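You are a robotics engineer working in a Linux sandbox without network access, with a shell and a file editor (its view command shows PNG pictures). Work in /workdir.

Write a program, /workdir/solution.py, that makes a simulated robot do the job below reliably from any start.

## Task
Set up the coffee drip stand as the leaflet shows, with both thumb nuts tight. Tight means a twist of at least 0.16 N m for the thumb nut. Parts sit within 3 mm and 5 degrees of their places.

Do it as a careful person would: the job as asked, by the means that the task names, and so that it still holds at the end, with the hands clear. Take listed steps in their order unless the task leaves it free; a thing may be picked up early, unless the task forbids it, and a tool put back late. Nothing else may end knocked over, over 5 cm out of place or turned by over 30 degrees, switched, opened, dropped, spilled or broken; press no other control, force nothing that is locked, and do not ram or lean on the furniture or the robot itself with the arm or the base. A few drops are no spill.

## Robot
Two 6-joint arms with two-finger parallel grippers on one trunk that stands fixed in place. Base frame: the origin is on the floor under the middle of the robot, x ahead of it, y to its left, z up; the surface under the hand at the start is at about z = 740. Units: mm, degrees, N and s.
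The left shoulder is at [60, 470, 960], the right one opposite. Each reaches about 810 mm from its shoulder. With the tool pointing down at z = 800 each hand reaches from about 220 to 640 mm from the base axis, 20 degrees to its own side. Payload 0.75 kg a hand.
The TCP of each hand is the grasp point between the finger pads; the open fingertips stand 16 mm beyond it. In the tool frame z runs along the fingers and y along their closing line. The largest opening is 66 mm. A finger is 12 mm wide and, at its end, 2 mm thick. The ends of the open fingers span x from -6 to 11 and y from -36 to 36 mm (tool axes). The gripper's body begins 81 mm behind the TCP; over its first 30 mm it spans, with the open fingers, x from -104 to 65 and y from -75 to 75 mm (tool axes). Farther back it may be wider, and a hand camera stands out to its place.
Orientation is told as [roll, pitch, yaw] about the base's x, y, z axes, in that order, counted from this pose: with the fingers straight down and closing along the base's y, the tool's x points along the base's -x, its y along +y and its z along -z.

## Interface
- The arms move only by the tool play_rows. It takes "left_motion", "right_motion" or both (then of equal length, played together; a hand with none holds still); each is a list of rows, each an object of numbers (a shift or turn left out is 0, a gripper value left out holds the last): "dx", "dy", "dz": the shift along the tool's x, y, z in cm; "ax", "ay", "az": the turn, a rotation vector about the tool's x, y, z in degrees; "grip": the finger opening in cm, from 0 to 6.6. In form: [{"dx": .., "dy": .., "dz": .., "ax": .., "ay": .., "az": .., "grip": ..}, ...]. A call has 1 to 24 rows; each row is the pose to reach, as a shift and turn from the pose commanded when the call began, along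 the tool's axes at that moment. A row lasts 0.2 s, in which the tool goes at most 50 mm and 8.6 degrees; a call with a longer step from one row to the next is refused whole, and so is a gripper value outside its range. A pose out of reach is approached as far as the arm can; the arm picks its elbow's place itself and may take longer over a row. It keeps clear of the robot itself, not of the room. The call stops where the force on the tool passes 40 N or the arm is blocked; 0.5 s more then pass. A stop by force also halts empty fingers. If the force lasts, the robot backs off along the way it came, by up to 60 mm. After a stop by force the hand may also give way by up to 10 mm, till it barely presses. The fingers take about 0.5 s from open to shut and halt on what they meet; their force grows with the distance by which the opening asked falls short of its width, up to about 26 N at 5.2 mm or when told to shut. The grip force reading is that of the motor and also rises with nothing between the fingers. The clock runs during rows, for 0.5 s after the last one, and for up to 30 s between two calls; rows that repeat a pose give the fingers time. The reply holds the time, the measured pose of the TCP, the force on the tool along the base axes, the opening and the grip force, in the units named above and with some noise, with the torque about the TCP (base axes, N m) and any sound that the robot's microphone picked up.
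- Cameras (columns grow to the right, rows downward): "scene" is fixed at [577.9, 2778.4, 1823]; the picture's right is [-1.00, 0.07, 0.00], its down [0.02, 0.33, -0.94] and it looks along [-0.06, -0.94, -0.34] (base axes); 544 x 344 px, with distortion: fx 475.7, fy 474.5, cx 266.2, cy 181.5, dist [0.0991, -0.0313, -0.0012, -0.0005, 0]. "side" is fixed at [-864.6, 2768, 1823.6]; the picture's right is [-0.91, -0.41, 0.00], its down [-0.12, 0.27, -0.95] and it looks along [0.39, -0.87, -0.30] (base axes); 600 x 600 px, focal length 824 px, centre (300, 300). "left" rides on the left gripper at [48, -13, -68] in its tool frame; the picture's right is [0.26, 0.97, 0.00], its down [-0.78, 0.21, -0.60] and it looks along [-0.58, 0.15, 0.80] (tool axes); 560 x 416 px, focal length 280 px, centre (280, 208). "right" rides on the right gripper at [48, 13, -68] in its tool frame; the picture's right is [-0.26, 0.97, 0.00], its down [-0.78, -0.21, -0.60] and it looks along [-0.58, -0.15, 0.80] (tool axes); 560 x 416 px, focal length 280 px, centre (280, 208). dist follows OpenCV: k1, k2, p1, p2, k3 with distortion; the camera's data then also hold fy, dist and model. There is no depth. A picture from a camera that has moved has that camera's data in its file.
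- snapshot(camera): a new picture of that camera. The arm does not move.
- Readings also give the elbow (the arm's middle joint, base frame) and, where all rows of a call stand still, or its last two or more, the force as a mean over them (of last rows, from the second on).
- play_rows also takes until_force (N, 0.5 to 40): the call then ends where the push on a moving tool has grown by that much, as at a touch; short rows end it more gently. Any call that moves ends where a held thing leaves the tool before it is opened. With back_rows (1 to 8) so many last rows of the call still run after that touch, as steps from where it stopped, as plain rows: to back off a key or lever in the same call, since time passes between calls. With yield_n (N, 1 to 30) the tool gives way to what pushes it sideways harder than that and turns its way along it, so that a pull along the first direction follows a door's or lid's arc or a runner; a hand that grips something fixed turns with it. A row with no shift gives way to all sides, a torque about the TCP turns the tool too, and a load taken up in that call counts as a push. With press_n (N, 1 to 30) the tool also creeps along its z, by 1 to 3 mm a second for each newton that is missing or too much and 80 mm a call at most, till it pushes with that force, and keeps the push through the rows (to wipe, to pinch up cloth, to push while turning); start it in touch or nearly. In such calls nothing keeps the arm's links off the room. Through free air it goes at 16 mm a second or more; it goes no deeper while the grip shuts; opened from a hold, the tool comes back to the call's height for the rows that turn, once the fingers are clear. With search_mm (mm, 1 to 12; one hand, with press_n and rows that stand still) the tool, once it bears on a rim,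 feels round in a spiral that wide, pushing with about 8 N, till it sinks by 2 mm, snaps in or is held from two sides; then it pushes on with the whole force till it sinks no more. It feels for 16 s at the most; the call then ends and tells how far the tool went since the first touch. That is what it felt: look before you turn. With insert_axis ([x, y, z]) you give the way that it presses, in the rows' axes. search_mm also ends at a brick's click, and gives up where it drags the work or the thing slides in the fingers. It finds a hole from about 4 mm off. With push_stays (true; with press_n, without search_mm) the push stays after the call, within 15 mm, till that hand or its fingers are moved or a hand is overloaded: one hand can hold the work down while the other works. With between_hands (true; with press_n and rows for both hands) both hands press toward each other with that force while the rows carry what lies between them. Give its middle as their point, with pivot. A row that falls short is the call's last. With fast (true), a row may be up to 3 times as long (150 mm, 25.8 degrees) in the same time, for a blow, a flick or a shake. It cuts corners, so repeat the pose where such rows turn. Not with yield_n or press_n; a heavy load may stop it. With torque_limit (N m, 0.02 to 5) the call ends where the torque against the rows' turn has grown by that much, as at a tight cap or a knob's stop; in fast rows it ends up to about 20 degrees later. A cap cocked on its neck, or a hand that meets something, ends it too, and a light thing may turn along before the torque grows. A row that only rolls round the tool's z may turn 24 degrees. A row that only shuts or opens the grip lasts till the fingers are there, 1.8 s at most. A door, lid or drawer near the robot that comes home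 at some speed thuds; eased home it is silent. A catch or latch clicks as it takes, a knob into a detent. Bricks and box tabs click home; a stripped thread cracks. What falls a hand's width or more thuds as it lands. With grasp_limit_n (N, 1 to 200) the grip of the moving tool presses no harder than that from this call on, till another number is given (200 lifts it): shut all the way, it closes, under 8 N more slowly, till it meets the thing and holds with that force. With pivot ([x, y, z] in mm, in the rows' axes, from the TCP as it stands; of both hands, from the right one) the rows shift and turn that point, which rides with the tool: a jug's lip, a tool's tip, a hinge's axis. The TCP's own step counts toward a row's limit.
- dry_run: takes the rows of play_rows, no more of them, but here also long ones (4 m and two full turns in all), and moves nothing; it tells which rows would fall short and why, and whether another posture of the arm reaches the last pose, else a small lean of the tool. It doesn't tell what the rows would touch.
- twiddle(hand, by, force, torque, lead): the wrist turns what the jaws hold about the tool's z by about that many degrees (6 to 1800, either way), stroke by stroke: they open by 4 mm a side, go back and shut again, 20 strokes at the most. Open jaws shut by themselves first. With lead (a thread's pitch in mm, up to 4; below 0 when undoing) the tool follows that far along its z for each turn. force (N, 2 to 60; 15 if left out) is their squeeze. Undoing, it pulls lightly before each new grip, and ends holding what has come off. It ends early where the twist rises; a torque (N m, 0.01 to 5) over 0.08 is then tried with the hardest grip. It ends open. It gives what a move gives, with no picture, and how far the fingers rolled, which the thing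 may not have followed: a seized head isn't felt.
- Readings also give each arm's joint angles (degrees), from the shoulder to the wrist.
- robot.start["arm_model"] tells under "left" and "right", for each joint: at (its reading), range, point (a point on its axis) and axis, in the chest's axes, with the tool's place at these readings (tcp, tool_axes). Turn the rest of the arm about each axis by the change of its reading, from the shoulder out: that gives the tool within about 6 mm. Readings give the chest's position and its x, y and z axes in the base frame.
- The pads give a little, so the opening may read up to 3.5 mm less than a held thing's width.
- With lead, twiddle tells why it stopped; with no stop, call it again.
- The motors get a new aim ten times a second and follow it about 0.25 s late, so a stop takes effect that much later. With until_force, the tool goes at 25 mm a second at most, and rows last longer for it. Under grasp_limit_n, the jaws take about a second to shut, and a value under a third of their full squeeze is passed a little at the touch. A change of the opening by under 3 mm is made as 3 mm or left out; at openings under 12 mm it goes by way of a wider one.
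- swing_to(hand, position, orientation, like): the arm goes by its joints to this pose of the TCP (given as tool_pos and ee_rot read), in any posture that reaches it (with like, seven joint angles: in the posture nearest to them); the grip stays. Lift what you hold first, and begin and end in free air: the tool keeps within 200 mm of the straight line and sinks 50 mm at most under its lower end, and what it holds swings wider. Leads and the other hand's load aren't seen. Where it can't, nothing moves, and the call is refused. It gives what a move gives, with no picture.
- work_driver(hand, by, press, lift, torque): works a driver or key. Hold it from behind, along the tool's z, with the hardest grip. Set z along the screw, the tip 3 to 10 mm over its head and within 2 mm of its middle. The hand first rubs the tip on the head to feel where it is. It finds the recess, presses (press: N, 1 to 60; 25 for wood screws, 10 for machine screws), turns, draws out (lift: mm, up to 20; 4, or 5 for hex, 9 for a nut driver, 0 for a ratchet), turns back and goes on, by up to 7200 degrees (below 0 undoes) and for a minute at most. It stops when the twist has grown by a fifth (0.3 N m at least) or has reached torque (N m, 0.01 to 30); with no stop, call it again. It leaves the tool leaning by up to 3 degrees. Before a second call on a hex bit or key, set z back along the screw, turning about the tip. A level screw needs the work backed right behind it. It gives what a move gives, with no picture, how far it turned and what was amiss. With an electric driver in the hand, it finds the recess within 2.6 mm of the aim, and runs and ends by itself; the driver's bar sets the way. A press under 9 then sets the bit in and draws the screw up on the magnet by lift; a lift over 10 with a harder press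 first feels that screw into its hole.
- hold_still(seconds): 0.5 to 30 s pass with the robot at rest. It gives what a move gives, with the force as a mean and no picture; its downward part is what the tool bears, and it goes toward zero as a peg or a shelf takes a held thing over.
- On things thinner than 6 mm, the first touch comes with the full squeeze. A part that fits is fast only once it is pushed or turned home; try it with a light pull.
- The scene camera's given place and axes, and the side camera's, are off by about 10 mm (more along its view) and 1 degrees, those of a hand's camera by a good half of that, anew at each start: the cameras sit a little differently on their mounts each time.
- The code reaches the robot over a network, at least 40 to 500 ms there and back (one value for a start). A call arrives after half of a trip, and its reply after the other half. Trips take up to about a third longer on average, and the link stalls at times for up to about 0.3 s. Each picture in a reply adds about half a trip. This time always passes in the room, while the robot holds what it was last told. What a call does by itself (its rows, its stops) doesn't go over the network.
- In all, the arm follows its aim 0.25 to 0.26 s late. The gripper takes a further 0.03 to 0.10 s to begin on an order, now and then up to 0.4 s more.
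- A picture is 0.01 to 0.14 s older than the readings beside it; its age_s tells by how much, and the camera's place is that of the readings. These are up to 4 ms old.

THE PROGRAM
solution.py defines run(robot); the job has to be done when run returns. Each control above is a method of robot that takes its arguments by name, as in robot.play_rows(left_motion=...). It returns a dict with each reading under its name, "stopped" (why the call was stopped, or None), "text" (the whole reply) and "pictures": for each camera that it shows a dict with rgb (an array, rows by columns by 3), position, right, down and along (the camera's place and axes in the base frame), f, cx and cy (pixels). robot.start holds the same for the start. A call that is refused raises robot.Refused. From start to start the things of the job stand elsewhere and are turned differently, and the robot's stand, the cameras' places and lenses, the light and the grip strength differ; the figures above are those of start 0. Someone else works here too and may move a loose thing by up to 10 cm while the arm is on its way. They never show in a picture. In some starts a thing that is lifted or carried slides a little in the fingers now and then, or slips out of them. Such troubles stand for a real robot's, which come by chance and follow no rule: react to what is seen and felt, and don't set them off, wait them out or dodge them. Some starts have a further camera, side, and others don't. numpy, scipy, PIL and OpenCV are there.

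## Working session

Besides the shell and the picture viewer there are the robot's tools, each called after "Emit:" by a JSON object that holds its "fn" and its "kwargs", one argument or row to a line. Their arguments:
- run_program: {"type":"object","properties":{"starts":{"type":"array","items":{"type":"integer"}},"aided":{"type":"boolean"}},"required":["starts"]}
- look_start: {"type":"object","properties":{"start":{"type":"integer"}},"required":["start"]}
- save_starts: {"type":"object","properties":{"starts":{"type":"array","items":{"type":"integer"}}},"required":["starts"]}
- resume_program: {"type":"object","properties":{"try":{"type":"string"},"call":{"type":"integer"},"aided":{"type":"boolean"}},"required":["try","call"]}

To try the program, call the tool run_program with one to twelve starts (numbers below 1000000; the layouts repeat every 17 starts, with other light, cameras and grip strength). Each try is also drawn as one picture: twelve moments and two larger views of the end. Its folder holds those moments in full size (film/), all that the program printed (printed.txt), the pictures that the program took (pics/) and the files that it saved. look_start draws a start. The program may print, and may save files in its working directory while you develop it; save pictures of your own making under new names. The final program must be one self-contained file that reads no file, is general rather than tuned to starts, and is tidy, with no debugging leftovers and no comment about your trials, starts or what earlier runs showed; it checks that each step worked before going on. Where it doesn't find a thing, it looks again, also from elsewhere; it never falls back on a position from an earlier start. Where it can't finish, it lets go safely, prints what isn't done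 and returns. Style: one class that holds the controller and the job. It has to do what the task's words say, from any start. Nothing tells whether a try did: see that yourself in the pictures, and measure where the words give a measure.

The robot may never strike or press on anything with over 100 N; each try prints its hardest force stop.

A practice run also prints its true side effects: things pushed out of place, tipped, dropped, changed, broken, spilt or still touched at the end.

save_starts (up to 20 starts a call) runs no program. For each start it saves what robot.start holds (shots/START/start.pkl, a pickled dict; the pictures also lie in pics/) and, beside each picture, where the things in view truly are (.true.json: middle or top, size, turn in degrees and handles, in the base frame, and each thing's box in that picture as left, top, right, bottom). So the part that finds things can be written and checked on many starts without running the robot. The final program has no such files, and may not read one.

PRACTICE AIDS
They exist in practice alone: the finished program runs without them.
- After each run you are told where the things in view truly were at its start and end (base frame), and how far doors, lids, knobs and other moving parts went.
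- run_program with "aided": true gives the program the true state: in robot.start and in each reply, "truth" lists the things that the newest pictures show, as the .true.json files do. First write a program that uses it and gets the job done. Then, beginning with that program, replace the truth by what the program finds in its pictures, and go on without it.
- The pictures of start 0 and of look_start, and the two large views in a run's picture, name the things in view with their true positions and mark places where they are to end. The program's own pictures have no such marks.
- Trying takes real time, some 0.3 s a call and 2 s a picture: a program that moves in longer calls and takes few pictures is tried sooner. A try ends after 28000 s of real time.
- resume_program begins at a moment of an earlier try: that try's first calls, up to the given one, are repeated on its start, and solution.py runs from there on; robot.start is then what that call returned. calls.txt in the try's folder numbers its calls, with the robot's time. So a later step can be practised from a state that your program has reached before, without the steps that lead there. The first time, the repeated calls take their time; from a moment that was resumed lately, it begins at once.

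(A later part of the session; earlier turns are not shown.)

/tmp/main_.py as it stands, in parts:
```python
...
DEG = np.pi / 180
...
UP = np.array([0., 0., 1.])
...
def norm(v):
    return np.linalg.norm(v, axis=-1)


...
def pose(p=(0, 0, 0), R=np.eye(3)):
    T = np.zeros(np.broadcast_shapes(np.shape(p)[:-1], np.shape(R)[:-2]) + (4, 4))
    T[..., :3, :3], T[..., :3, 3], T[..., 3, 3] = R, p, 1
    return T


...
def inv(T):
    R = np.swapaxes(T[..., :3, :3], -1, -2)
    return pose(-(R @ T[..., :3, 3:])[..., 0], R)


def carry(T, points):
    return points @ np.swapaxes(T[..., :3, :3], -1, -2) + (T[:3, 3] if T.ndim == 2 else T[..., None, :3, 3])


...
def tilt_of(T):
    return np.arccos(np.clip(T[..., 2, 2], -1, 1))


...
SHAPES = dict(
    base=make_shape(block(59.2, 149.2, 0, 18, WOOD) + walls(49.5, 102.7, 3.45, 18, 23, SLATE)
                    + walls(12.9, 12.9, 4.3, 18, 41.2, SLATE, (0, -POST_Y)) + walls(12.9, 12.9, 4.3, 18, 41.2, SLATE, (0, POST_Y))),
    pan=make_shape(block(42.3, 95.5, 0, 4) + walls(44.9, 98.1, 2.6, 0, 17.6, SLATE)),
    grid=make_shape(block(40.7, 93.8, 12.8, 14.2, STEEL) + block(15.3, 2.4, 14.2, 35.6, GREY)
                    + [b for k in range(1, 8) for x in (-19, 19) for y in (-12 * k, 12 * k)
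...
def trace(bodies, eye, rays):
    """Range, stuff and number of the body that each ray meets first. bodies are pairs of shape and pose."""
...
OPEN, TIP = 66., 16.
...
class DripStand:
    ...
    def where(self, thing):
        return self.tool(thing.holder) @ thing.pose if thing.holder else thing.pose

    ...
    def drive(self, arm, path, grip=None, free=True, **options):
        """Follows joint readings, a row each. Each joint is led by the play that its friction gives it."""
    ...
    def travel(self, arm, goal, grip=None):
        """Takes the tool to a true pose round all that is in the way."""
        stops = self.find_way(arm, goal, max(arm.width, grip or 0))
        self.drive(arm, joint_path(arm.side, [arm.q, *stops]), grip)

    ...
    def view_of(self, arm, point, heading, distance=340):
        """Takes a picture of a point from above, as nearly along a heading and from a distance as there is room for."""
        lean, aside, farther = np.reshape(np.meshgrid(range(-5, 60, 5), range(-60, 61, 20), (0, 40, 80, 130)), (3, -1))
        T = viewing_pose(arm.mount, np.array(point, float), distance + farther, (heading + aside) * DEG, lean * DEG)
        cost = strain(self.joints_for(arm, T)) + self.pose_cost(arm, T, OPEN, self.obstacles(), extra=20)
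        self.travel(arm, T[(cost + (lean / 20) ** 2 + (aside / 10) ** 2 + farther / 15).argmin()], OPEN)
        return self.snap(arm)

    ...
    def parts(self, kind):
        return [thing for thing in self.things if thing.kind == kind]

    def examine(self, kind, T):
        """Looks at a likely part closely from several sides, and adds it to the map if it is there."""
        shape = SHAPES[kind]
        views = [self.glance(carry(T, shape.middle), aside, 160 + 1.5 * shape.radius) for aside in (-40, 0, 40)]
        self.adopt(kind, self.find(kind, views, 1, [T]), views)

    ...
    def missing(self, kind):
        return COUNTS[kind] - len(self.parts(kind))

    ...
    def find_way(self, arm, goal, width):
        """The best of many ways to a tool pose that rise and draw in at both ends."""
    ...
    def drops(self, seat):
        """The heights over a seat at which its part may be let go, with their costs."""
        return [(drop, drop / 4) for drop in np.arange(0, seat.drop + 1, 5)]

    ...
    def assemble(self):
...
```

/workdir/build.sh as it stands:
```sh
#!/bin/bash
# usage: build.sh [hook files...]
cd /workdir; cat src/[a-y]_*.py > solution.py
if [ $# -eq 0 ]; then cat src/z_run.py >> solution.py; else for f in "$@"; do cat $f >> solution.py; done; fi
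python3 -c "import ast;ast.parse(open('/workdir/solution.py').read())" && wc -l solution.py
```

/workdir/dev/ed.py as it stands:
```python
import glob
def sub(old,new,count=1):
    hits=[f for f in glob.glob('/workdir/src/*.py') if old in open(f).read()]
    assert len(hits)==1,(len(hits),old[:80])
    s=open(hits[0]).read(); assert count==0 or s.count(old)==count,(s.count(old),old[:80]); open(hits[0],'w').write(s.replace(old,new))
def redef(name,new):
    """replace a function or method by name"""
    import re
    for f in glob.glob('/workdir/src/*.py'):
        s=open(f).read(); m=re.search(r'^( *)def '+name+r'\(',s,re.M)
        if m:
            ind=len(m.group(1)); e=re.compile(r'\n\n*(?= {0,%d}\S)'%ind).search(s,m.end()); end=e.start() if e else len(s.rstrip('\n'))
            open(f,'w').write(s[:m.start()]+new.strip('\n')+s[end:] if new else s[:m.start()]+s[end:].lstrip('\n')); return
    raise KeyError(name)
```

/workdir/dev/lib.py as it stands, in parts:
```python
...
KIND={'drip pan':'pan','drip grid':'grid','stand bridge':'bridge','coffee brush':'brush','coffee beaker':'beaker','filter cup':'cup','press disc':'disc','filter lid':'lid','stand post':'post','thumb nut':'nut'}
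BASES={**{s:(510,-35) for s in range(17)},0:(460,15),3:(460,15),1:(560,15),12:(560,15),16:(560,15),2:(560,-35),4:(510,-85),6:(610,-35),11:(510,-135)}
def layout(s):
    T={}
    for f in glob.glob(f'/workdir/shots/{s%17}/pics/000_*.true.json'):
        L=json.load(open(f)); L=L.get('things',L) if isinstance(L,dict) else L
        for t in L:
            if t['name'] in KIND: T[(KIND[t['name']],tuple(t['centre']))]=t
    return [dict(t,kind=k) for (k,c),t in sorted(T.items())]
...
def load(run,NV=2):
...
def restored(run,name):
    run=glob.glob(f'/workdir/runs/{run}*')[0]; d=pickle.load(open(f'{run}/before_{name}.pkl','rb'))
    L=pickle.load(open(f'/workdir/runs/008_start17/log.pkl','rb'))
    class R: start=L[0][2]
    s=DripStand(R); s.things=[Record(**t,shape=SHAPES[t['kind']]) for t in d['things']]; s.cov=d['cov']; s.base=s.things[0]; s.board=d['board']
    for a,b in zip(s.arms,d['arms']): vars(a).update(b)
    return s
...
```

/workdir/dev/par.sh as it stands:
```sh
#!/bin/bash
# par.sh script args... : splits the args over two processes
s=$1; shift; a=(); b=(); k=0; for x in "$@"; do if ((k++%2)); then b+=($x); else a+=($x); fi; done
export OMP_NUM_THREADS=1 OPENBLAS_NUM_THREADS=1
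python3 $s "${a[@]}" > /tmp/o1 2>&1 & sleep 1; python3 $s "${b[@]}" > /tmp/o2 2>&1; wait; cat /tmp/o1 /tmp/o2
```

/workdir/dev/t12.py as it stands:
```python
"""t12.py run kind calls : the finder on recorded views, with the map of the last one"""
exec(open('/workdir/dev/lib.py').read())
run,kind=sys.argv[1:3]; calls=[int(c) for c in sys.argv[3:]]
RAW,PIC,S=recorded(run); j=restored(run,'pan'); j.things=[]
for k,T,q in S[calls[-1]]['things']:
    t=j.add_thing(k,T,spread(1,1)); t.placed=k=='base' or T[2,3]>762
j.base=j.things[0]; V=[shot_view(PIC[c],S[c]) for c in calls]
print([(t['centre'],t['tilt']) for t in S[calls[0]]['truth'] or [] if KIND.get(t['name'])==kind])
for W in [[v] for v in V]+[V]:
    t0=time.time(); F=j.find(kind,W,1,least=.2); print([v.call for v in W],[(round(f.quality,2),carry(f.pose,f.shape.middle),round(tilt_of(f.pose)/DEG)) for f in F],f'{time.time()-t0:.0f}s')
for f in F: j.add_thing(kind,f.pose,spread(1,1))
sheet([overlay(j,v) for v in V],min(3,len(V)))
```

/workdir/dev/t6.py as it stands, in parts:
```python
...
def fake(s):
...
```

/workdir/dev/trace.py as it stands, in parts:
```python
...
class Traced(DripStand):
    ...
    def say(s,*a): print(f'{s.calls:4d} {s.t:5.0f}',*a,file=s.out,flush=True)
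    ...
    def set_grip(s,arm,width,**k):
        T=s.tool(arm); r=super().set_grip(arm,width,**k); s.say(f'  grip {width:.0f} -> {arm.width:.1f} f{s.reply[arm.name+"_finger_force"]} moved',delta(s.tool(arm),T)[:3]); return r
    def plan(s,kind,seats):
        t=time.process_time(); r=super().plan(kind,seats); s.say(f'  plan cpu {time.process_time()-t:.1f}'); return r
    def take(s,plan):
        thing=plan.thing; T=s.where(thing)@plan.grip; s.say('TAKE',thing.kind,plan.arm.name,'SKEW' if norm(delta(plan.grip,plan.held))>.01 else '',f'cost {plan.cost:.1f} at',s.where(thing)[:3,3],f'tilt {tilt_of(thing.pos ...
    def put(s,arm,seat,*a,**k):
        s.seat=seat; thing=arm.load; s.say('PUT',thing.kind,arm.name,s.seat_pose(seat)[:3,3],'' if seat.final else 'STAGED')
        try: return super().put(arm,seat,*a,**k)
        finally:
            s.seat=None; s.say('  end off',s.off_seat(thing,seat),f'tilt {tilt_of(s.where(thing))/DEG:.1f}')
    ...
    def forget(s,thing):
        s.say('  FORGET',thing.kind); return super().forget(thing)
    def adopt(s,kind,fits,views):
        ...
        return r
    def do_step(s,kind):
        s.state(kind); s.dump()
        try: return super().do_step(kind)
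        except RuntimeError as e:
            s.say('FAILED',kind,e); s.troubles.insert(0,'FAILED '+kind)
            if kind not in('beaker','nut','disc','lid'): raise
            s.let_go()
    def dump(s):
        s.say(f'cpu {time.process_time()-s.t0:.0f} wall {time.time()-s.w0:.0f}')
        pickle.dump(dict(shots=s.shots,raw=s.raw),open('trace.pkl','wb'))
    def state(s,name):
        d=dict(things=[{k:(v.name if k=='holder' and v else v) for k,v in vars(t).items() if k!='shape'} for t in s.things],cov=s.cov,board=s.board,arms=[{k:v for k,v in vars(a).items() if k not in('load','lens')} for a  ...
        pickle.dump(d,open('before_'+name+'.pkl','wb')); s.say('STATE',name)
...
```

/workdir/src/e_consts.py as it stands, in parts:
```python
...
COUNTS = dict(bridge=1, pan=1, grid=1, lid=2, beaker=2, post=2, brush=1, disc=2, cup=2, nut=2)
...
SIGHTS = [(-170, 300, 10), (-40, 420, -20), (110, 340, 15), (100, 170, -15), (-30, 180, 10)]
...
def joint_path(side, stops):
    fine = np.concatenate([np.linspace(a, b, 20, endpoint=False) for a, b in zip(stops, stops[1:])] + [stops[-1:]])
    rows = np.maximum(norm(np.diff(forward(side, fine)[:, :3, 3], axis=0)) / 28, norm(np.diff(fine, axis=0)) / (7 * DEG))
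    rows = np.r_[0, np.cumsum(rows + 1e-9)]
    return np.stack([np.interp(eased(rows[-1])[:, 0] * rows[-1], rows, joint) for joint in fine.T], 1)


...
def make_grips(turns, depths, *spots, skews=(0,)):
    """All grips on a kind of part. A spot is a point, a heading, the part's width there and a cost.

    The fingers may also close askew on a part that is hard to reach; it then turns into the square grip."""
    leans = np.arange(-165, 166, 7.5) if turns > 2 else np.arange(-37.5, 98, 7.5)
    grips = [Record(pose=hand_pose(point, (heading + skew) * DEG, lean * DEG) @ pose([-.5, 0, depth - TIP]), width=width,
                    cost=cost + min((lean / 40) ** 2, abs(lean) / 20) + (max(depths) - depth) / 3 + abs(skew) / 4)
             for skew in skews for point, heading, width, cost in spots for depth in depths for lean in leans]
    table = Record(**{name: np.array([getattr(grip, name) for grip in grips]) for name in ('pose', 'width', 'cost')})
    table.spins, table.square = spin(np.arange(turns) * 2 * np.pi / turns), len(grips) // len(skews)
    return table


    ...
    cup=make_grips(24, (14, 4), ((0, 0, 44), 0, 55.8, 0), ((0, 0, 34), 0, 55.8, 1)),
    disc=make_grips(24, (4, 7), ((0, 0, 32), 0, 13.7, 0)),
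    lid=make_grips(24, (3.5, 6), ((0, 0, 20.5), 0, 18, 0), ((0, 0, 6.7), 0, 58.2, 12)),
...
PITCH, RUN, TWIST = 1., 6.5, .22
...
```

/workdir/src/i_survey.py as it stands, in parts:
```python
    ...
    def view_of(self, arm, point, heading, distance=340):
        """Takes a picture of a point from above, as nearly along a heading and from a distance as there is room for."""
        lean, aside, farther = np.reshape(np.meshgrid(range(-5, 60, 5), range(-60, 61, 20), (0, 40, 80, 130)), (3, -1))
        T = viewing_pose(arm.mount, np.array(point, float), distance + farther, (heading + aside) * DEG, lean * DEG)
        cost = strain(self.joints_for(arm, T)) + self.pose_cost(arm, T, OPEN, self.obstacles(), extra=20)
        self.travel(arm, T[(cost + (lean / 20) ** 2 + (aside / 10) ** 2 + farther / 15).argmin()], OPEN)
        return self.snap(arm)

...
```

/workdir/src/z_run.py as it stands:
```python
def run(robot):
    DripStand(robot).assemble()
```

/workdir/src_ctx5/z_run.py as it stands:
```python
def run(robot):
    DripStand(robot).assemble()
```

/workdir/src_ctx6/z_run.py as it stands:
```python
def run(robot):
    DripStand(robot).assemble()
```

```bash
cd /workdir && cat > /tmp/e7.py <<'E'
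exec(open('/workdir/dev/ed.py').read())
sub("disc=make_grips(24, (4, 7), ((0, 0, 32), 0, 13.7, 0)),","disc=make_grips(24, (4, 7), ((0, 0, 32), 0, 13.7, 0), ((0, 0, 1.1), 0, 48, 12)),")
sub("""        self.travel(arm, T[(cost + (lean / 20) ** 2 + (aside / 10) ** 2 + farther / 15).argmin()], OPEN)
""","""        if np.isfinite(cost.min()):
            self.travel(arm, T[(cost + (lean / 20) ** 2 + (aside / 10) ** 2 + farther / 15).argmin()], OPEN)
""")
E
python3 /tmp/e7.py; sed -i 's|{180-tilt_of(p.grip)/DEG:.0f}"+(.~.|{(180-tilt_of(p.grip)/DEG)*np.sign(1e-6-p.grip[2,0]):.0f}"+(\x27~\x27|' dev/t6.py; grep -n 'np.sign(1e-6' dev/t6.py | cut -c1-80; timeout 570 dev/par.sh dev/t6.py 17 18 19 20 21 22 23 24 25 26 27 28 29 30 31 32 33; pkill -f t6.py
```

```text
34:            t=p.thing; out.append(f"{t.kind[:4]}{p.arm.name[0].upper()}{p.cos
17 13s panL0/0 gridR0/22 beakL0/22 beakL0/0 postL3/52 postL0/0 bridR1/22 nutL2/-45 nutL0/-22 [l150/0] [r150/0] cupR1/38 cupR0/15 discR4/-38 discR0/15 lidL0/-22 lidR0/15 brusR1/-30
19 13s panL5/8> panR0/15 gridR1/30 beakL4/-60 beakL1/30 postL5/-8> postR1/38 postL0/22 bridR2/38 nutR3/-38 nutL0/22 [l105/30] [r120/22] cupR1/45 cupR0/22 discR4/45 discR3/-30 lidL2/-52 lidR1/-30 brusR3/38
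21 20s panL5/30> panR0/0 gridR0/8 beakR2/45 beakL1/30 postL4/0> postL0/22 postR0/15 bridR0/15 nutL13/75> nutL0/22 nutR0/15 [r150/0] [l120/38] cupR1/30 cupR0/8 discR2/30 discR0/8 lidL2/-45 lidR0/8 brusR0/15
23 33s panL12/15~> panR2/38 gridR8/45~ beakL11/0> beakR7/52 beakL1/45 postL5/22> postL1/38 postR1/30 discR17/0> bridR13/45 nutL4/8> nutL1/30 nutR0/22 [r120/38] [l90/45] cupR2/52 cupR1/38 discR6/52 discR4/-45 lidL2/-52 lidR2/-45 brusR5/-60
25 22s panL1/-30 gridR0/22 beakL2/45 beakL1/-30 postL4/-8> postR0/8 postL0/8 bridR1/22 nutL4/-8> nutL0/15 nutR0/8 [l135/30] [r150/8] cupR1/30 cupR0/15 discR4/38 discR0/15 lidL1/-38 lidR1/15 brusR1/-38
27 15s panL2/15 gridR0/22 beakL2/45 beakL0/22 postL4/-8> postR0/15 postL0/8 bridR1/30 nutL2/-52 nutR1/30 [l135/30] [r150/8] cupR1/30 cupR0/15 discR4/30 discR1/15 lidL1/-38 lidR0/15 brusR1/-38
29 12s aside nut 5 panL2/30 gridR5/52 beakL1/38 beakL0/22 postL5/-8> postR1/30 postL0/15 bridL3/-38 nutL4/-68 nutL0/15 [l120/30] [r120/38] cupR5/52 cupR1/30 discL4/45 discR3/30 lidR2/-45 lidL1/-38 brusR5/-60
31 15s panL1/-30 gridR1/15 beakL2/45 beakL0/22 postL4/-8> postR0/15 postL0/8 bridR1/30 nutR2/38 nutL0/15 [l135/30] [r150/8] cupR1/30 cupR0/15 discR3/38 discR0/15 lidL1/-38 lidR0/15 brusR1/-38
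33 11s panL3/15 gridR6/22> gridL1/45 beakL1/38 beakL0/22 postL5/-8> postR1/30 postL0/15 bridL3/-38 nutL4/-68 nutL0/15 [l120/30] [r120/38] cupR2/52 cupR1/30 discR3/38 !!discno disc  lidR2/-45 lidL1/-38 brusR5/-60
18 17s aside nut 1 panL1/22 gridR6/15> gridL1/45 beakL1/38 beakL0/22 postL5/-15> postR0/22 postL0/15 bridL4/-38 nutL0/-22 nutR0/22 [l120/30] [r120/38] cupR2/52 cupR1/30 discR6/0> discR3/30 discL2/30 lidR2/-45 lidL1/-38 brusR5/-60
20 13s panL1/15 gridR1/22 beakL0/22 beakL0/8 postL3/52 postL0/0 bridL0/22 nutL2/-52 nutL0/-8 [l150/0] [r150/0] cupR1/38 cupR0/15 discR4/38 discR0/15 lidR1/-30 lidL0/-22 brusR1/-30
22 14s panL1/22 gridR4/22~ beakL2/-45 beakL0/22 postL4/-8> postL0/8 postR0/8 bridR1/22 nutR2/38 nutL0/-22 [l135/30] [r150/8] cupR1/30 cupR0/15 discR4/30 discR0/15 lidL1/-38 lidR0/15 brusR1/-38
24 15s panL2/15 gridR0/22 beakL1/45 beakL0/22 postL4/-8> postR0/15 postL0/8 bridR1/30 nutR2/38 nutL0/15 [l135/30] [r150/8] cupR1/30 cupR0/15 discR4/30 discR0/15 lidL1/-38 lidR0/15 brusR1/-38
26 16s panL6/22~ gridR0/22 beakL1/45 beakL0/22 postL4/-8> postL0/8 postR0/0 bridR1/30 nutR4/-38 nutL0/15 [l135/30] [r150/8] cupR1/30 cupR0/15 discR4/30 discR1/15 lidL1/-38 lidR0/15 brusR1/-38
28 19s aside nut 1 panL5/15> panR0/0 gridR4/22~ beakL1/45 beakR1/38 postL4/8> postL1/38 postR0/8 bridR0/8 nutR1/30 nutR0/8 [r150/0] [r90/38] cupR0/-15 cupR0/15 discR2/-30 discR0/-8 lidL2/-52 lidR0/8 brusR0/8
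30 14s panL1/22 gridR0/22 beakL2/45 beakL1/-30 postL4/-8> postR0/15 postL0/8 bridR1/30 nutR1/-45 nutL0/15 [l135/30] [r150/8] cupR1/30 cupR0/15 discR3/38 discR0/15 lidL1/-38 lidR0/15 brusR1/-38
32 15s panL5/45 gridR0/22 beakL2/45 beakL0/22 postL4/-8> postR0/15 postL0/8 bridR1/30 nutR3/45 nutL0/15 [l135/30] [r150/8] cupR1/30 cupR0/15 discR3/30 discR0/15 lidL1/-38 lidR0/15 brusR1/-38
```

```bash
cd /workdir && cat > /tmp/e8.py <<'E'
exec(open('/workdir/dev/ed.py').read())
sub("cost=cost + min((lean / 40) ** 2, abs(lean) / 20) + (max(depths) - depth) / 3 + abs(skew) / 4)",
    "cost=cost + min((lean / 40) ** 2, abs(lean) / 20) + 4 * (lean < -25) + (max(depths) - depth) / 3 + abs(skew) / 4)")
E
python3 /tmp/e8.py; python3 - <<'E'
s=open('/workdir/dev/trace.py').read()
s=s.replace("""    def do_step(s,kind):""","""    def examine(s,kind,T):
        s.say('  EXAMINE',kind,carry(T,SHAPES[kind].middle),f'tilt {tilt_of(T)/DEG:.0f}'); return super().examine(kind,T)
    def seek(s,kind,hints=()):
        t=time.process_time(); m=s.missing(kind); r=super().seek(kind,hints)
        if m: s.say(f'  SOUGHT {kind} missing {m}->{s.missing(kind)} cpu {time.process_time()-t:.0f}')
        return r
    def do_step(s,kind):""")
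s=s.replace("f'lean {180-tilt_of(T)/DEG:.0f} heading","f'rel {(180-tilt_of(plan.grip)/DEG)*np.sign(1e-6-plan.grip[2,0]):.0f} lean {180-tilt_of(T)/DEG:.0f} heading")
s=s.replace("'' if seat.final else 'STAGED')","'' if seat.final else f'TIP {seat.tilt/DEG:.0f}' if seat.tilt else 'STAGED')")
s=s.replace("s.say('  FORGET',thing.kind)","s.say('  FORGET',thing.kind,s.where(thing)[:3,3],f'misfits {thing.misfits}')")
s=s.replace("""        try: return super().do_step(kind)
        except RuntimeError as e:
            s.say('FAILED',kind,e); s.troubles.insert(0,'FAILED '+kind)
            if kind not in('beaker','nut','disc','lid'): raise""","""        try: return super().do_step(kind)
        except RuntimeError as e:
            s.say('FAILED',kind,e); s.troubles.insert(0,'FAILED '+kind)
            if kind not in('pan','grid','beaker','nut','disc','lid','cup'): raise""")
open('/workdir/dev/trace.py','w').write(s)
E
cat > dev/drops.py <<'E'
class Clumsy(Traced):
    """dev only: practises recovery by letting go of some parts on the way"""
    rate=.22
    def __init__(s,robot):
        super().__init__(robot); key=int(abs(robot.start['left_tool_pos'][0]*10+robot.start['right_tool_pos'][1]*70+robot.start['left_tool_pos'][2]*130))
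        s.luck=np.random.default_rng(key); s.clumsy=s.luck.random()<SHARE; s.dropped=[]; s.say('CLUMSY',s.clumsy)
    def travel(s,arm,goal,grip=None):
        if s.clumsy and arm.load and s.seat is not None and not s.seat.tilt and s.dropped.count(arm.load.kind)<1 and s.luck.random()<s.rate:
            path=joint_path(arm.side,[arm.q,*s.find_way(arm,goal,arm.width)]); k=int(s.luck.integers(1,len(path)+1)); s.dropped.append(arm.load.kind)
            s.drive(arm,path[:k]); s.say('DROP',arm.load.kind,f'{k}/{len(path)}',s.where(arm.load)[:3,3],f'tilt {tilt_of(s.where(arm.load))/DEG:.0f}')
            s.set_grip(arm,min(arm.width+12,66)); s.robot.hold_still(seconds=.5); s.set_grip(arm,0)
            raise RuntimeError('practice drop of the '+arm.load.kind)
        return super().travel(arm,goal,grip)
def run(robot):
    j=Clumsy(robot)
    try: j.assemble()
    except Exception: j.say(traceback.format_exc()); print('CRASH',traceback.format_exc()[-300:])
    j.state('end'); j.dump(); print(f'{j.calls} calls {j.t:.0f}s drops {j.dropped}', *[t[:40] for t in j.troubles if 'FAIL' in t],len(j.troubles),sep='; ')
SHARE=.6
E
cat > /tmp/v1.py <<'E'
exec(open('/workdir/dev/t6.py').read().split("if __name__")[0])
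for s in (0,6,11,2):
    j=fake(s); j.things=j.things[:1]; out=[]
    j.snap=lambda a:None
    def tr(arm,T,g=None): out.append(f'{T[2,3]:.0f}/{180-tilt_of(T)/DEG:.0f}/{np.arctan2(-T[0,1],T[1,1])/DEG:.0f}')
    j.travel=tr
    for arm in j.arms:
        for x,y,h in SIGHTS: j.view_of(arm,carry(j.base.pose,np.array([x,y*arm.side,0])),h*arm.side)
    j.board=pose([500,0,748]); j.things=[]
    for x, y, heading in ((510, -20, -25), (400, 50, -5), (560, 120, 0), (480, -90, -40), (620, 0, -30)): j.view_of(j.arms[0],[x,y,748],heading)
    print(s,*out)
E
python3 /tmp/v1.py; timeout 570 dev/par.sh dev/t6.py 19 21 23 29 33 18 28 27; pkill -f t6.py
```

```text
0 1010/0/10 1010/0/-20 1010/0/15 1007/5/-15 1010/0/10 1010/0/-10 1010/0/20 1010/0/-15 1007/5/15 1010/0/-10 993/15/-25 1010/0/-5 1001/10/-0 984/20/-40 984/20/-30
6 1010/0/10 1010/0/-20 984/20/15 984/20/-15 993/15/10 1010/0/-10 1010/0/20 993/15/-15 984/20/15 1007/5/-10 993/15/-25 1010/0/-5 1001/10/-0 984/20/-40 984/20/-30
11 1010/0/10 1010/0/-20 993/15/15 984/20/-15 993/15/10 1010/0/-10 1010/0/20 1007/5/-15 1007/5/15 1010/0/-10 993/15/-25 1010/0/-5 1001/10/-0 984/20/-40 984/20/-30
2 1010/0/10 1010/0/-20 993/15/15 993/15/-15 1007/5/10 1010/0/-10 1010/0/20 1001/10/-15 993/15/15 1010/0/-10 993/15/-25 1010/0/-5 1001/10/-0 984/20/-40 984/20/-30
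19 13s panL5/8> panR0/15 gridR1/30 beakL3/52 beakL1/30 postL5/-8> postR1/38 postL0/22 bridR2/38 nutR3/45 nutL1/22 [l105/30] [r120/22] cupR1/45 cupR0/22 discR4/45 discR4/30 lidL2/38 lidR2/22 brusR3/38
23 32s panL12/15~> panR2/38 gridR8/45~ beakL11/0> beakR7/52 beakL1/45 postL5/22> postL1/38 postR1/30 discR17/0> bridR13/45 nutL4/8> nutL1/30 nutR0/22 [r120/38] [l90/45] cupR2/52 cupR1/38 discR6/52 discR5/38 lidL3/45 lidR2/38 brusR6/60
33 19s panL3/15 gridR6/22> gridL1/45 beakL1/38 beakL0/22 postL5/-8> postR1/30 postL0/15 bridL5/38 nutL6/60 nutL0/15 [l120/30] [r120/38] cupR2/52 cupR1/30 discR3/38 !!discno disc  lidR2/38 lidL2/30 brusR6/60
28 20s aside nut 1 panL5/15> panR0/0 gridR4/22~ beakL1/45 beakR1/38 postL4/8> postL1/38 postR0/8 bridR0/8 nutR1/30 nutR0/8 [r150/0] [r90/38] cupR0/-15 cupR0/15 discR2/-22 discR0/15 lidL3/45 lidR0/8 brusR0/8
21 19s panL5/30> panR0/0 gridR0/8 beakR2/45 beakL1/30 postL4/0> postL0/22 postR0/15 bridR0/15 nutL13/75> nutL0/22 nutR0/15 [r150/0] [l120/38] cupR1/30 cupR0/8 discR2/30 discR0/8 lidL2/38 lidR0/8 brusR0/15
29 20s aside nut 9 panL2/30 gridR5/52 beakL1/38 beakL0/22 postL5/-8> postR1/30 postL0/15 bridL5/38 nutL5/60 nutL0/15 [l120/30] [r120/38] cupR5/52 cupR1/30 discL4/45 discR3/30 lidR2/30 lidL1/30 brusR6/60
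18 28s aside nut 1 panL1/22 gridR6/15> gridL1/45 beakL1/38 beakL0/22 postL5/-15> postR0/22 postL0/15 bridL6/38 nutL0/-22 nutR0/22 [l120/30] [r120/38] cupR2/52 cupR1/30 discR6/0> discR3/30 discL2/30 lidL5/-38 lidR2/30 brusR6/60
27 15s panL2/15 gridR0/22 beakL2/45 beakL0/22 postL4/-8> postR0/15 postL0/8 bridR1/30 nutL3/45 nutR1/30 [l135/30] [r150/8] cupR1/30 cupR0/15 discR4/30 discR1/15 lidL2/30 lidR0/15 brusR1/30
```

```bash
cd /workdir && cat > dev/short.py <<'E'
class Short(Traced):
    def do_step(s,kind):
        s.state(kind); s.dump(); raise RuntimeError('short')
    def let_go(s): pass
def run(robot):
    j=Short(robot)
    try: j.assemble()
    except Exception: j.say(traceback.format_exc()); print('CRASH',traceback.format_exc()[-300:])
    j.dump(); print(f'{j.calls} calls {j.t:.0f}s', *[t[:50] for t in j.troubles[:8]],sep='; ')
E
./build.sh; python3 -m pyflakes solution.py 2>&1 | head; grep -n 'last_seen\|for_all_skews' solution.py; ./build.sh dev/trace.py dev/short.py
```

```text
1919 solution.py
python3.13: No module named pyflakes
2025 solution.py
```

Emit:
{"fn": "run_program", "kwargs": {
  "starts": [72,74,78,80,83,84],
  "aided": true
}}

```text
start 72: the program ran to its end; ended at 175 s after 83 calls; force stops 0; side effects: none; picture: runs/020_start72/film.png
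truly, at the start (base frame, mm): drip pan middle [582.0, 205.0, 757.0], turned -90.0 degrees; drip grid middle [588.0, -375.0, 766.0], turned -90.0 degrees; stand bridge middle [368.0, -85.0, 762.0], turned -90.0 degrees; coffee brush middle [370.0, -460.0, 787.0], turned -90.0 degrees; coffee beaker middle [472.0, 130.0, 785.0], turned -90.0 degrees; filter cup middle [480.0, -295.0, 777.0], turned -90.0 degrees; press disc middle [336.0, -286.0, 767.0], turned -158.0 degrees; filter lid middle [366.0, -371.0, 761.0], turned 180.0 degrees; stand post middle [430.0, 315.0, 825.0], turned -90.0 degrees; coffee beaker middle [494.0, 242.0, 785.0], turned -179.0 degrees; filter cup middle [452.0, -464.0, 777.0], turned 102.0 degrees; press disc middle [546.0, -524.0, 765.0], turned -114.0 degrees; filter lid middle [378.0, 250.0, 761.0], turned -90.0 degrees; stand post middle [495.0, 315.0, 825.0], turned -90.0 degrees; thumb nut middle [308.0, 303.0, 754.0], turned -89.0 degrees; thumb nut middle [582.0, 356.0, 749.0], turned -85.0 degrees
truly, at the end (base frame, mm): drip pan middle [582.0, 205.0, 757.0], turned -90.0 degrees; drip grid middle [588.0, -375.0, 766.0], turned -90.0 degrees; stand bridge middle [368.0, -85.0, 762.0], turned -90.0 degrees; coffee brush middle [370.0, -460.0, 787.0], turned -90.0 degrees; coffee beaker middle [472.0, 130.0, 785.0], turned -90.0 degrees; filter cup middle [480.0, -295.0, 777.0], turned -90.0 degrees; press disc middle [336.0, -286.0, 767.0], turned -158.0 degrees; filter lid middle [366.0, -371.0, 761.0], turned 180.0 degrees; stand post middle [430.0, 315.0, 825.0], turned -90.0 degrees; coffee beaker middle [494.0, 242.0, 785.0], turned -179.0 degrees; filter cup middle [452.0, -464.0, 777.0], turned 102.0 degrees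; press disc middle [546.0, -524.0, 765.0], turned -114.0 degrees; filter lid middle [378.0, 250.0, 761.0], turned -90.0 degrees; stand post middle [495.0, 315.0, 825.0], turned -90.0 degrees; thumb nut middle [308.0, 303.0, 754.0], turned -89.0 degrees; thumb nut middle [582.0, 356.0, 749.0], turned -85.0 degrees
Not done: pan, grid, beaker, post, bridge, nut, cup, disc, lid, brush. The reason: short.
83 calls 174s

start 74: the program ran to its end; ended at 142 s after 71 calls; force stops 0; side effects: none; picture: runs/020_start74/film.png
truly, at the start (base frame, mm): drip pan middle [682.0, 255.0, 757.0], turned -90.0 degrees; drip grid middle [746.0, -361.0, 762.0], turned -125.0 degrees; stand bridge middle [468.0, -35.0, 762.0], turned -90.0 degrees; coffee brush middle [470.0, -410.0, 787.0], turned -90.0 degrees; coffee beaker middle [574.0, 195.0, 785.0], turned 91.0 degrees; filter cup middle [580.0, -245.0, 777.0], turned -90.0 degrees; press disc middle [451.0, -235.0, 767.0], turned -102.0 degrees; filter lid middle [490.0, -325.0, 761.0], turned -90.0 degrees; stand post middle [530.0, 365.0, 825.0], turned -90.0 degrees; coffee beaker middle [443.0, 394.0, 785.0], turned 123.0 degrees; filter cup middle [580.0, -333.0, 777.0], turned -90.0 degrees; press disc middle [463.0, -478.0, 764.0], turned -134.0 degrees; filter lid middle [456.0, 260.0, 761.0], turned -80.0 degrees; stand post middle [595.0, 365.0, 825.0], turned -90.0 degrees; thumb nut middle [501.0, 152.0, 755.0], turned -49.0 degrees; thumb nut middle [414.0, 148.0, 753.0], turned -87.0 degrees
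truly, at the end (base frame, mm): drip pan middle [682.0, 255.0, 757.0], turned -90.0 degrees; drip grid middle [746.0, -361.0, 762.0], turned -125.0 degrees; stand bridge middle [468.0, -35.0, 762.0], turned -90.0 degrees; coffee brush middle [470.0, -410.0, 787.0], turned -90.0 degrees; coffee beaker middle [574.0, 195.0, 785.0], turned 91.0 degrees; filter cup middle [580.0, -245.0, 777.0], turned -90.0 degrees; press disc middle [451.0, -235.0, 767.0], turned -102.0 degrees; filter lid middle [490.0, -325.0, 761.0], turned -90.0 degrees; stand post middle [530.0, 365.0, 825.0], turned -90.0 degrees; coffee beaker middle [443.0, 394.0, 785.0], turned 123.0 degrees; filter cup middle [580.0, -333.0, 777.0], turned -90.0 degrees; press disc middle [463.0, -478.0, 764.0], turned -134.0 degrees; filter lid middle [456.0, 260.0, 761.0], turned -80.0 degrees; stand post middle [595.0, 365.0, 825.0], turned -90.0 degrees; thumb nut middle [501.0, 152.0, 755.0], turned -49.0 degrees; thumb nut middle [414.0, 148.0, 753.0], turned -87.0 degrees
Not done: pan, grid, beaker, post, bridge, nut, cup, disc, lid, brush. The reason: short.
71 calls 142s

start 78: the program ran to its end; ended at 122 s after 58 calls; force stops 0; side effects: none; picture: runs/020_start78/film.png
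truly, at the start (base frame, mm): drip pan middle [637.0, 328.0, 757.0], turned -59.0 degrees; drip grid middle [638.0, -368.0, 766.0], turned 114.0 degrees; stand bridge middle [368.0, -35.0, 762.0], turned -90.0 degrees; coffee brush middle [370.0, -410.0, 787.0], turned -90.0 degrees; coffee beaker middle [472.0, 180.0, 785.0], turned -90.0 degrees; filter cup middle [480.0, -245.0, 777.0], turned -90.0 degrees; press disc middle [345.0, -243.0, 767.0], turned 47.0 degrees; filter lid middle [482.0, -440.0, 761.0], turned -147.0 degrees; stand post middle [430.0, 365.0, 825.0], turned -90.0 degrees; coffee beaker middle [455.0, 262.0, 785.0], turned -25.0 degrees; filter cup middle [480.0, -333.0, 777.0], turned -90.0 degrees; press disc middle [376.0, -460.0, 767.0], turned -10.0 degrees; filter lid middle [335.0, 267.0, 761.0], turned 175.0 degrees; stand post middle [495.0, 365.0, 825.0], turned -90.0 degrees; thumb nut middle [358.0, 145.0, 755.0], turned 57.0 degrees; thumb nut middle [313.0, 349.0, 751.0], turned -123.0 degrees
truly, at the end (base frame, mm): drip pan middle [637.0, 328.0, 757.0], turned -59.0 degrees; drip grid middle [638.0, -368.0, 766.0], turned 114.0 degrees; stand bridge middle [368.0, -35.0, 762.0], turned -90.0 degrees; coffee brush middle [370.0, -410.0, 787.0], turned -90.0 degrees; coffee beaker middle [472.0, 180.0, 785.0], turned -90.0 degrees; filter cup middle [480.0, -245.0, 777.0], turned -90.0 degrees; press disc middle [345.0, -243.0, 767.0], turned 47.0 degrees; filter lid middle [482.0, -440.0, 761.0], turned -147.0 degrees; stand post middle [430.0, 365.0, 825.0], turned -90.0 degrees; coffee beaker middle [455.0, 262.0, 785.0], turned -25.0 degrees; filter cup middle [480.0, -333.0, 777.0], turned -90.0 degrees; press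 disc middle [376.0, -460.0, 767.0], turned -10.0 degrees; filter lid middle [335.0, 267.0, 761.0], turned 175.0 degrees; stand post middle [495.0, 365.0, 825.0], turned -90.0 degrees; thumb nut middle [358.0, 145.0, 755.0], turned 57.0 degrees; thumb nut middle [313.0, 349.0, 751.0], turned -123.0 degrees
Not done: pan, grid, beaker, post, bridge, nut, cup, disc, lid, brush. The reason: short.
58 calls 122s

start 80: the program ran to its end; ended at 188 s after 80 calls; force stops 0; side effects: none; picture: runs/020_start80/film.png
truly, at the start (base frame, mm): drip pan middle [689.0, 324.0, 757.0], turned 22.0 degrees; drip grid middle [675.0, -334.0, 762.0], turned -30.0 degrees; stand bridge middle [418.0, 15.0, 762.0], turned -90.0 degrees; coffee brush middle [420.0, -360.0, 787.0], turned -90.0 degrees; coffee beaker middle [522.0, 230.0, 785.0], turned -90.0 degrees; filter cup middle [556.0, -180.0, 777.0], turned 89.0 degrees; press disc middle [380.0, -172.0, 767.0], turned 1.0 degrees; filter lid middle [413.0, -257.0, 761.0], turned 135.0 degrees; stand post middle [480.0, 415.0, 825.0], turned -90.0 degrees; coffee beaker middle [522.0, 320.0, 785.0], turned -90.0 degrees; filter cup middle [635.0, -188.0, 777.0], turned 150.0 degrees; press disc middle [504.0, -377.0, 767.0], turned 175.0 degrees; filter lid middle [413.0, 226.0, 761.0], turned 12.0 degrees; stand post middle [545.0, 415.0, 825.0], turned -90.0 degrees; thumb nut middle [650.0, 95.0, 755.0], turned 74.0 degrees; thumb nut middle [363.0, 309.0, 752.0], turned 43.0 degrees
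truly, at the end (base frame, mm): drip pan middle [689.0, 324.0, 757.0], turned 22.0 degrees; drip grid middle [675.0, -334.0, 762.0], turned -29.0 degrees; stand bridge middle [418.0, 15.0, 762.0], turned -90.0 degrees; coffee brush middle [420.0, -360.0, 787.0], turned -90.0 degrees; coffee beaker middle [522.0, 230.0, 785.0], turned -90.0 degrees; filter cup middle [556.0, -180.0, 777.0], turned 89.0 degrees; press disc middle [380.0, -172.0, 767.0], turned 1.0 degrees; filter lid middle [413.0, -257.0, 761.0], turned 135.0 degrees; stand post middle [480.0, 415.0, 825.0], turned -90.0 degrees; coffee beaker middle [522.0, 320.0, 785.0], turned -90.0 degrees; filter cup middle [635.0, -188.0, 777.0], turned 150.0 degrees; press disc middle [504.0, -377.0, 767.0], turned 175.0 degrees; filter lid middle [413.0, 226.0, 761.0], turned 12.0 degrees; stand post middle [545.0, 415.0, 825.0], turned -90.0 degrees; thumb nut middle [492.0, 195.0, 755.0], turned 114.0 degrees; thumb nut middle [363.0, 309.0, 752.0], turned 43.0 degrees
Not done: pan, grid, beaker, post, bridge, nut, cup, disc, lid, brush. The reason: short.
80 calls 188s

start 83: the program ran to its end; ended at 133 s after 58 calls; force stops 0; side effects: none; picture: runs/020_start83/film.png
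truly, at the start (base frame, mm): drip pan middle [601.0, 320.0, 757.0], turned 103.0 degrees; drip grid middle [652.0, -391.0, 762.0], turned -42.0 degrees; stand bridge middle [368.0, -35.0, 762.0], turned -90.0 degrees; coffee brush middle [370.0, -410.0, 787.0], turned -90.0 degrees; coffee beaker middle [472.0, 180.0, 785.0], turned -90.0 degrees; filter cup middle [475.0, -256.0, 777.0], turned 19.0 degrees; press disc middle [390.0, -240.0, 767.0], turned -90.0 degrees; filter lid middle [368.0, -330.0, 761.0], turned 5.0 degrees; stand post middle [430.0, 365.0, 825.0], turned -90.0 degrees; coffee beaker middle [472.0, 270.0, 785.0], turned -90.0 degrees; filter cup middle [480.0, -333.0, 777.0], turned -90.0 degrees; press disc middle [432.0, -421.0, 767.0], turned -54.0 degrees; filter lid middle [378.0, 300.0, 761.0], turned -90.0 degrees; stand post middle [495.0, 365.0, 825.0], turned -90.0 degrees; thumb nut middle [383.0, 218.0, 755.0], turned -9.0 degrees; thumb nut middle [314.0, 151.0, 753.0], turned -99.0 degrees
truly, at the end (base frame, mm): drip pan middle [601.0, 320.0, 757.0], turned 103.0 degrees; drip grid middle [652.0, -391.0, 762.0], turned -42.0 degrees; stand bridge middle [368.0, -35.0, 762.0], turned -90.0 degrees; coffee brush middle [370.0, -410.0, 787.0], turned -90.0 degrees; coffee beaker middle [472.0, 180.0, 785.0], turned -90.0 degrees; filter cup middle [475.0, -256.0, 777.0], turned 19.0 degrees; press disc middle [390.0, -240.0, 767.0], turned -90.0 degrees; filter lid middle [368.0, -330.0, 761.0], turned 5.0 degrees; stand post middle [430.0, 365.0, 825.0], turned -90.0 degrees; coffee beaker middle [472.0, 270.0, 785.0], turned -90.0 degrees; filter cup middle [480.0, -333.0, 777.0], turned -90.0 degrees; press disc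 middle [432.0, -421.0, 767.0], turned -54.0 degrees; filter lid middle [378.0, 300.0, 761.0], turned -90.0 degrees; stand post middle [495.0, 365.0, 825.0], turned -90.0 degrees; thumb nut middle [383.0, 218.0, 755.0], turned -9.0 degrees; thumb nut middle [314.0, 151.0, 753.0], turned -99.0 degrees
Not done: pan, grid, beaker, post, bridge, nut, cup, disc, lid, brush. The reason: short.
58 calls 132s

start 84: the program ran to its end; ended at 155 s after 71 calls; force stops 0; side effects: none; picture: runs/020_start84/film.png
truly, at the start (base frame, mm): drip pan middle [683.0, 362.0, 757.0], turned -77.0 degrees; drip grid middle [686.0, -359.0, 762.0], turned -90.0 degrees; stand bridge middle [418.0, 15.0, 762.0], turned -90.0 degrees; coffee brush middle [420.0, -360.0, 787.0], turned -90.0 degrees; coffee beaker middle [522.0, 230.0, 785.0], turned -90.0 degrees; filter cup middle [618.0, -182.0, 777.0], turned -15.0 degrees; press disc middle [509.0, -180.0, 767.0], turned -108.0 degrees; filter lid middle [504.0, -421.0, 760.0], turned 148.0 degrees; stand post middle [480.0, 415.0, 825.0], turned -90.0 degrees; coffee beaker middle [556.0, 346.0, 785.0], turned 59.0 degrees; filter cup middle [545.0, -270.0, 777.0], turned 99.0 degrees; press disc middle [595.0, -413.0, 767.0], turned -155.0 degrees; filter lid middle [421.0, 305.0, 761.0], turned -102.0 degrees; stand post middle [545.0, 415.0, 825.0], turned -90.0 degrees; thumb nut middle [430.0, 213.0, 755.0], turned -90.0 degrees; thumb nut middle [363.0, 374.0, 751.0], turned -64.0 degrees
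truly, at the end (base frame, mm): drip pan middle [683.0, 362.0, 757.0], turned -77.0 degrees; drip grid middle [686.0, -359.0, 762.0], turned -90.0 degrees; stand bridge middle [418.0, 15.0, 762.0], turned -90.0 degrees; coffee brush middle [420.0, -360.0, 787.0], turned -90.0 degrees; coffee beaker middle [522.0, 230.0, 785.0], turned -90.0 degrees; filter cup middle [618.0, -182.0, 777.0], turned -15.0 degrees; press disc middle [509.0, -180.0, 767.0], turned -108.0 degrees; filter lid middle [504.0, -421.0, 760.0], turned 148.0 degrees; stand post middle [480.0, 415.0, 825.0], turned -90.0 degrees; coffee beaker middle [556.0, 346.0, 785.0], turned 59.0 degrees; filter cup middle [545.0, -270.0, 777.0], turned 99.0 degrees; press disc middle [595.0, -413.0, 767.0], turned -155.0 degrees; filter lid middle [421.0, 305.0, 761.0], turned -102.0 degrees; stand post middle [545.0, 415.0, 825.0], turned -90.0 degrees; thumb nut middle [430.0, 213.0, 755.0], turned -90.0 degrees; thumb nut middle [363.0, 374.0, 751.0], turned -64.0 degrees
Not done: pan, grid, beaker, post, bridge, nut, cup, disc, lid, brush. The reason: short.
71 calls 154s
```

```bash
cd /workdir; cat > dev/adopts.py <<'E'
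"""adopts.py run : the map before the first step against the truth"""
exec(open('/workdir/dev/lib.py').read())
for run in sorted(glob.glob(f'runs/{sys.argv[1]}*')):
    j=restored(run[5:],'pan'); RAW=pickle.load(open(run+'/trace.pkl','rb'))['raw']; s=int(run.split('start')[1]); c=pickle.load(open(run+'/before_pan.pkl','rb'))['calls']
    L={}
    for n,kw,rep in RAW[:c]:
        for t in rep.get('truth') or []:
            if t['name'] in KIND: L[t['name'],tuple(t['centre'])]=dict(t,kind=KIND[t['name']])
    L=list(L.values()) or layout(s); W=pose([*BASES[s%17],748])@inv(j.base.pose); out=[f'MISSING {k}' for k in COUNTS if j.missing(k)]
    for t in j.things[1:]:
        if t.kind in COUNTS:
            c=carry(W@t.pose,UP*t.shape.high[2]/2); g=min((l for l in L if l['kind']==t.kind),key=lambda l:norm(l['centre']-c)); e=c-g['centre']; dt=tilt_of(t.pose)/DEG-g['tilt']
            if norm(e)>4 or abs(dt)>4 or g['tilt']>8: out.append(f"{t.kind}[{e.round(0)} t{tilt_of(t.pose)/DEG:.0f}/{g['tilt']}]")
    print(s,*out)
E
python3 dev/adopts.py 020; for d in runs/020*; do echo == $d; awk '/adopt nut/{n++} n>=2' $d/log.txt | grep -E 'adopt|EXAM|SOUGHT|FORGET|TAKE|PUT|SETB' | cut -c1-110; done
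```

```text
72 disc[[ 0. -1. -2.] t16/17] nut[[-1.  0. -0.] t13/10] nut[[-0.  1. -0.] t91/90]
74 disc[[ 0. -0. -0.] t14/15] nut[[-0.  0. -0.] t60/59]
78 nut[[-1.  0. -1.] t47/47]
80 nut[[-0.  1. -1.] t50/49]
83 nut[[-0.  0. -0.] t61/61]
84 lid[[ 0. -1. -1.] t17/18] nut[[-0.  2. -1.] t47/46]
== runs/020_start72
  46    84   adopt nut 0.64 [326.3 299.8 756.9] tilt 102
  46    84   FORGET disc [ 547.3 -525.4  746.8] misfits 2
  49   111   EXAMINE disc [ 548.  -531.6  758.7] tilt 16
  58   127   adopt disc 0.80 [ 547.1 -525.7  745.3] tilt 16
  58   127   SOUGHT disc missing 1->0 cpu 2
  58   127   FORGET nut [592.5 347.9 741.6] misfits 2
  62   138   EXAMINE nut [593.6 349.5 748.2] tilt 15
  71   151   adopt nut 0.70 [592.7 348.  741.3] tilt 13
  71   151   SOUGHT nut missing 1->0 cpu 2
  71   151   FORGET nut [326.5 299.6 756.9] misfits 2
  74   158   EXAMINE nut [318.8 300.5 753.6] tilt 90
  83   174   adopt nut 0.69 [326.1 300.6 753.9] tilt 91
  83   174   SOUGHT nut missing 1->0 cpu 3
== runs/020_start74
  46    74   adopt nut 0.67 [417.1 149.3 749.1] tilt 61
  46    74   FORGET disc [ 462.4 -473.6  744.6] misfits 2
  49   108   EXAMINE disc [ 463.7 -477.9  759. ] tilt 13
  58   121   adopt disc 0.71 [ 462.8 -472.4  745.3] tilt 14
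  58   121   SOUGHT disc missing 1->0 cpu 2
  58   121   FORGET nut [417.  149.3 749.1] misfits 2
  62   131   EXAMINE nut [410.4 149.7 753.7] tilt 62
  71   142   adopt nut 0.83 [417.  149.1 748.7] tilt 60
  71   142   SOUGHT nut missing 1->0 cpu 5
== runs/020_start78
  46    74   adopt nut 0.68 [317.6 346.2 747.2] tilt 50
  46    74   FORGET nut [317.6 346.2 747.2] misfits 2
  49   108   EXAMINE nut [312.  346.8 749.6] tilt 48
  58   122   adopt nut 0.78 [316.6 346.5 745. ] tilt 47
  58   122   SOUGHT nut missing 1->0 cpu 3
== runs/020_start80
  46    89   adopt nut 0.77 [373.8 305.2 746.8] tilt 51
  46    89   FORGET nut [373.8 305.2 746.8] misfits 2
  49   124   EXAMINE nut [368.  305.2 750.5] tilt 51
  58   141   adopt nut 0.74 [373.6 305.3 746.1] tilt 50
  58   141   SOUGHT nut missing 1->0 cpu 3
  58   141 TAKE nut left  cost 10.0 at [653.3  88.5 747.9] tilt 0 grip [-0.4 -1.6 12.3] rel -38 lean 37 headin
  69   167 PUT nut left [494.9 190.6 748. ] STAGED
== runs/020_start83
  46    83   adopt nut 0.82 [378.9 219.3 748. ] tilt 0
  46    83   FORGET nut [317.1 151.4 749.3] misfits 2
  49   117   EXAMINE nut [310.4 151.4 752.2] tilt 60
  58   132   adopt nut 0.77 [316.9 151.5 749. ] tilt 61
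  58   132   SOUGHT nut missing 1->0 cpu 2
== runs/020_start84
  46    82   adopt nut 0.74 [370.1 377.9 746.4] tilt 48
  46    82   FORGET lid [ 511.  -414.7  746.7] misfits 2
  49   116   EXAMINE lid [ 511.8 -418.5  757.8] tilt 17
  58   132   adopt lid 0.90 [ 511.1 -414.3  746.8] tilt 17
  58   132   SOUGHT lid missing 1->0 cpu 2
  58   132   FORGET nut [370.1 377.9 746.4] misfits 2
  62   141   EXAMINE nut [364.6 378.3 749.6] tilt 48
  71   154   adopt nut 0.71 [370.1 378.6 744.6] tilt 47
  71   154   SOUGHT nut missing 1->0 cpu 4
```

```bash
cd /workdir
./build.sh dev/trace.py dev/drops.py; cp -r src src_021
```

```text
2035 solution.py
```

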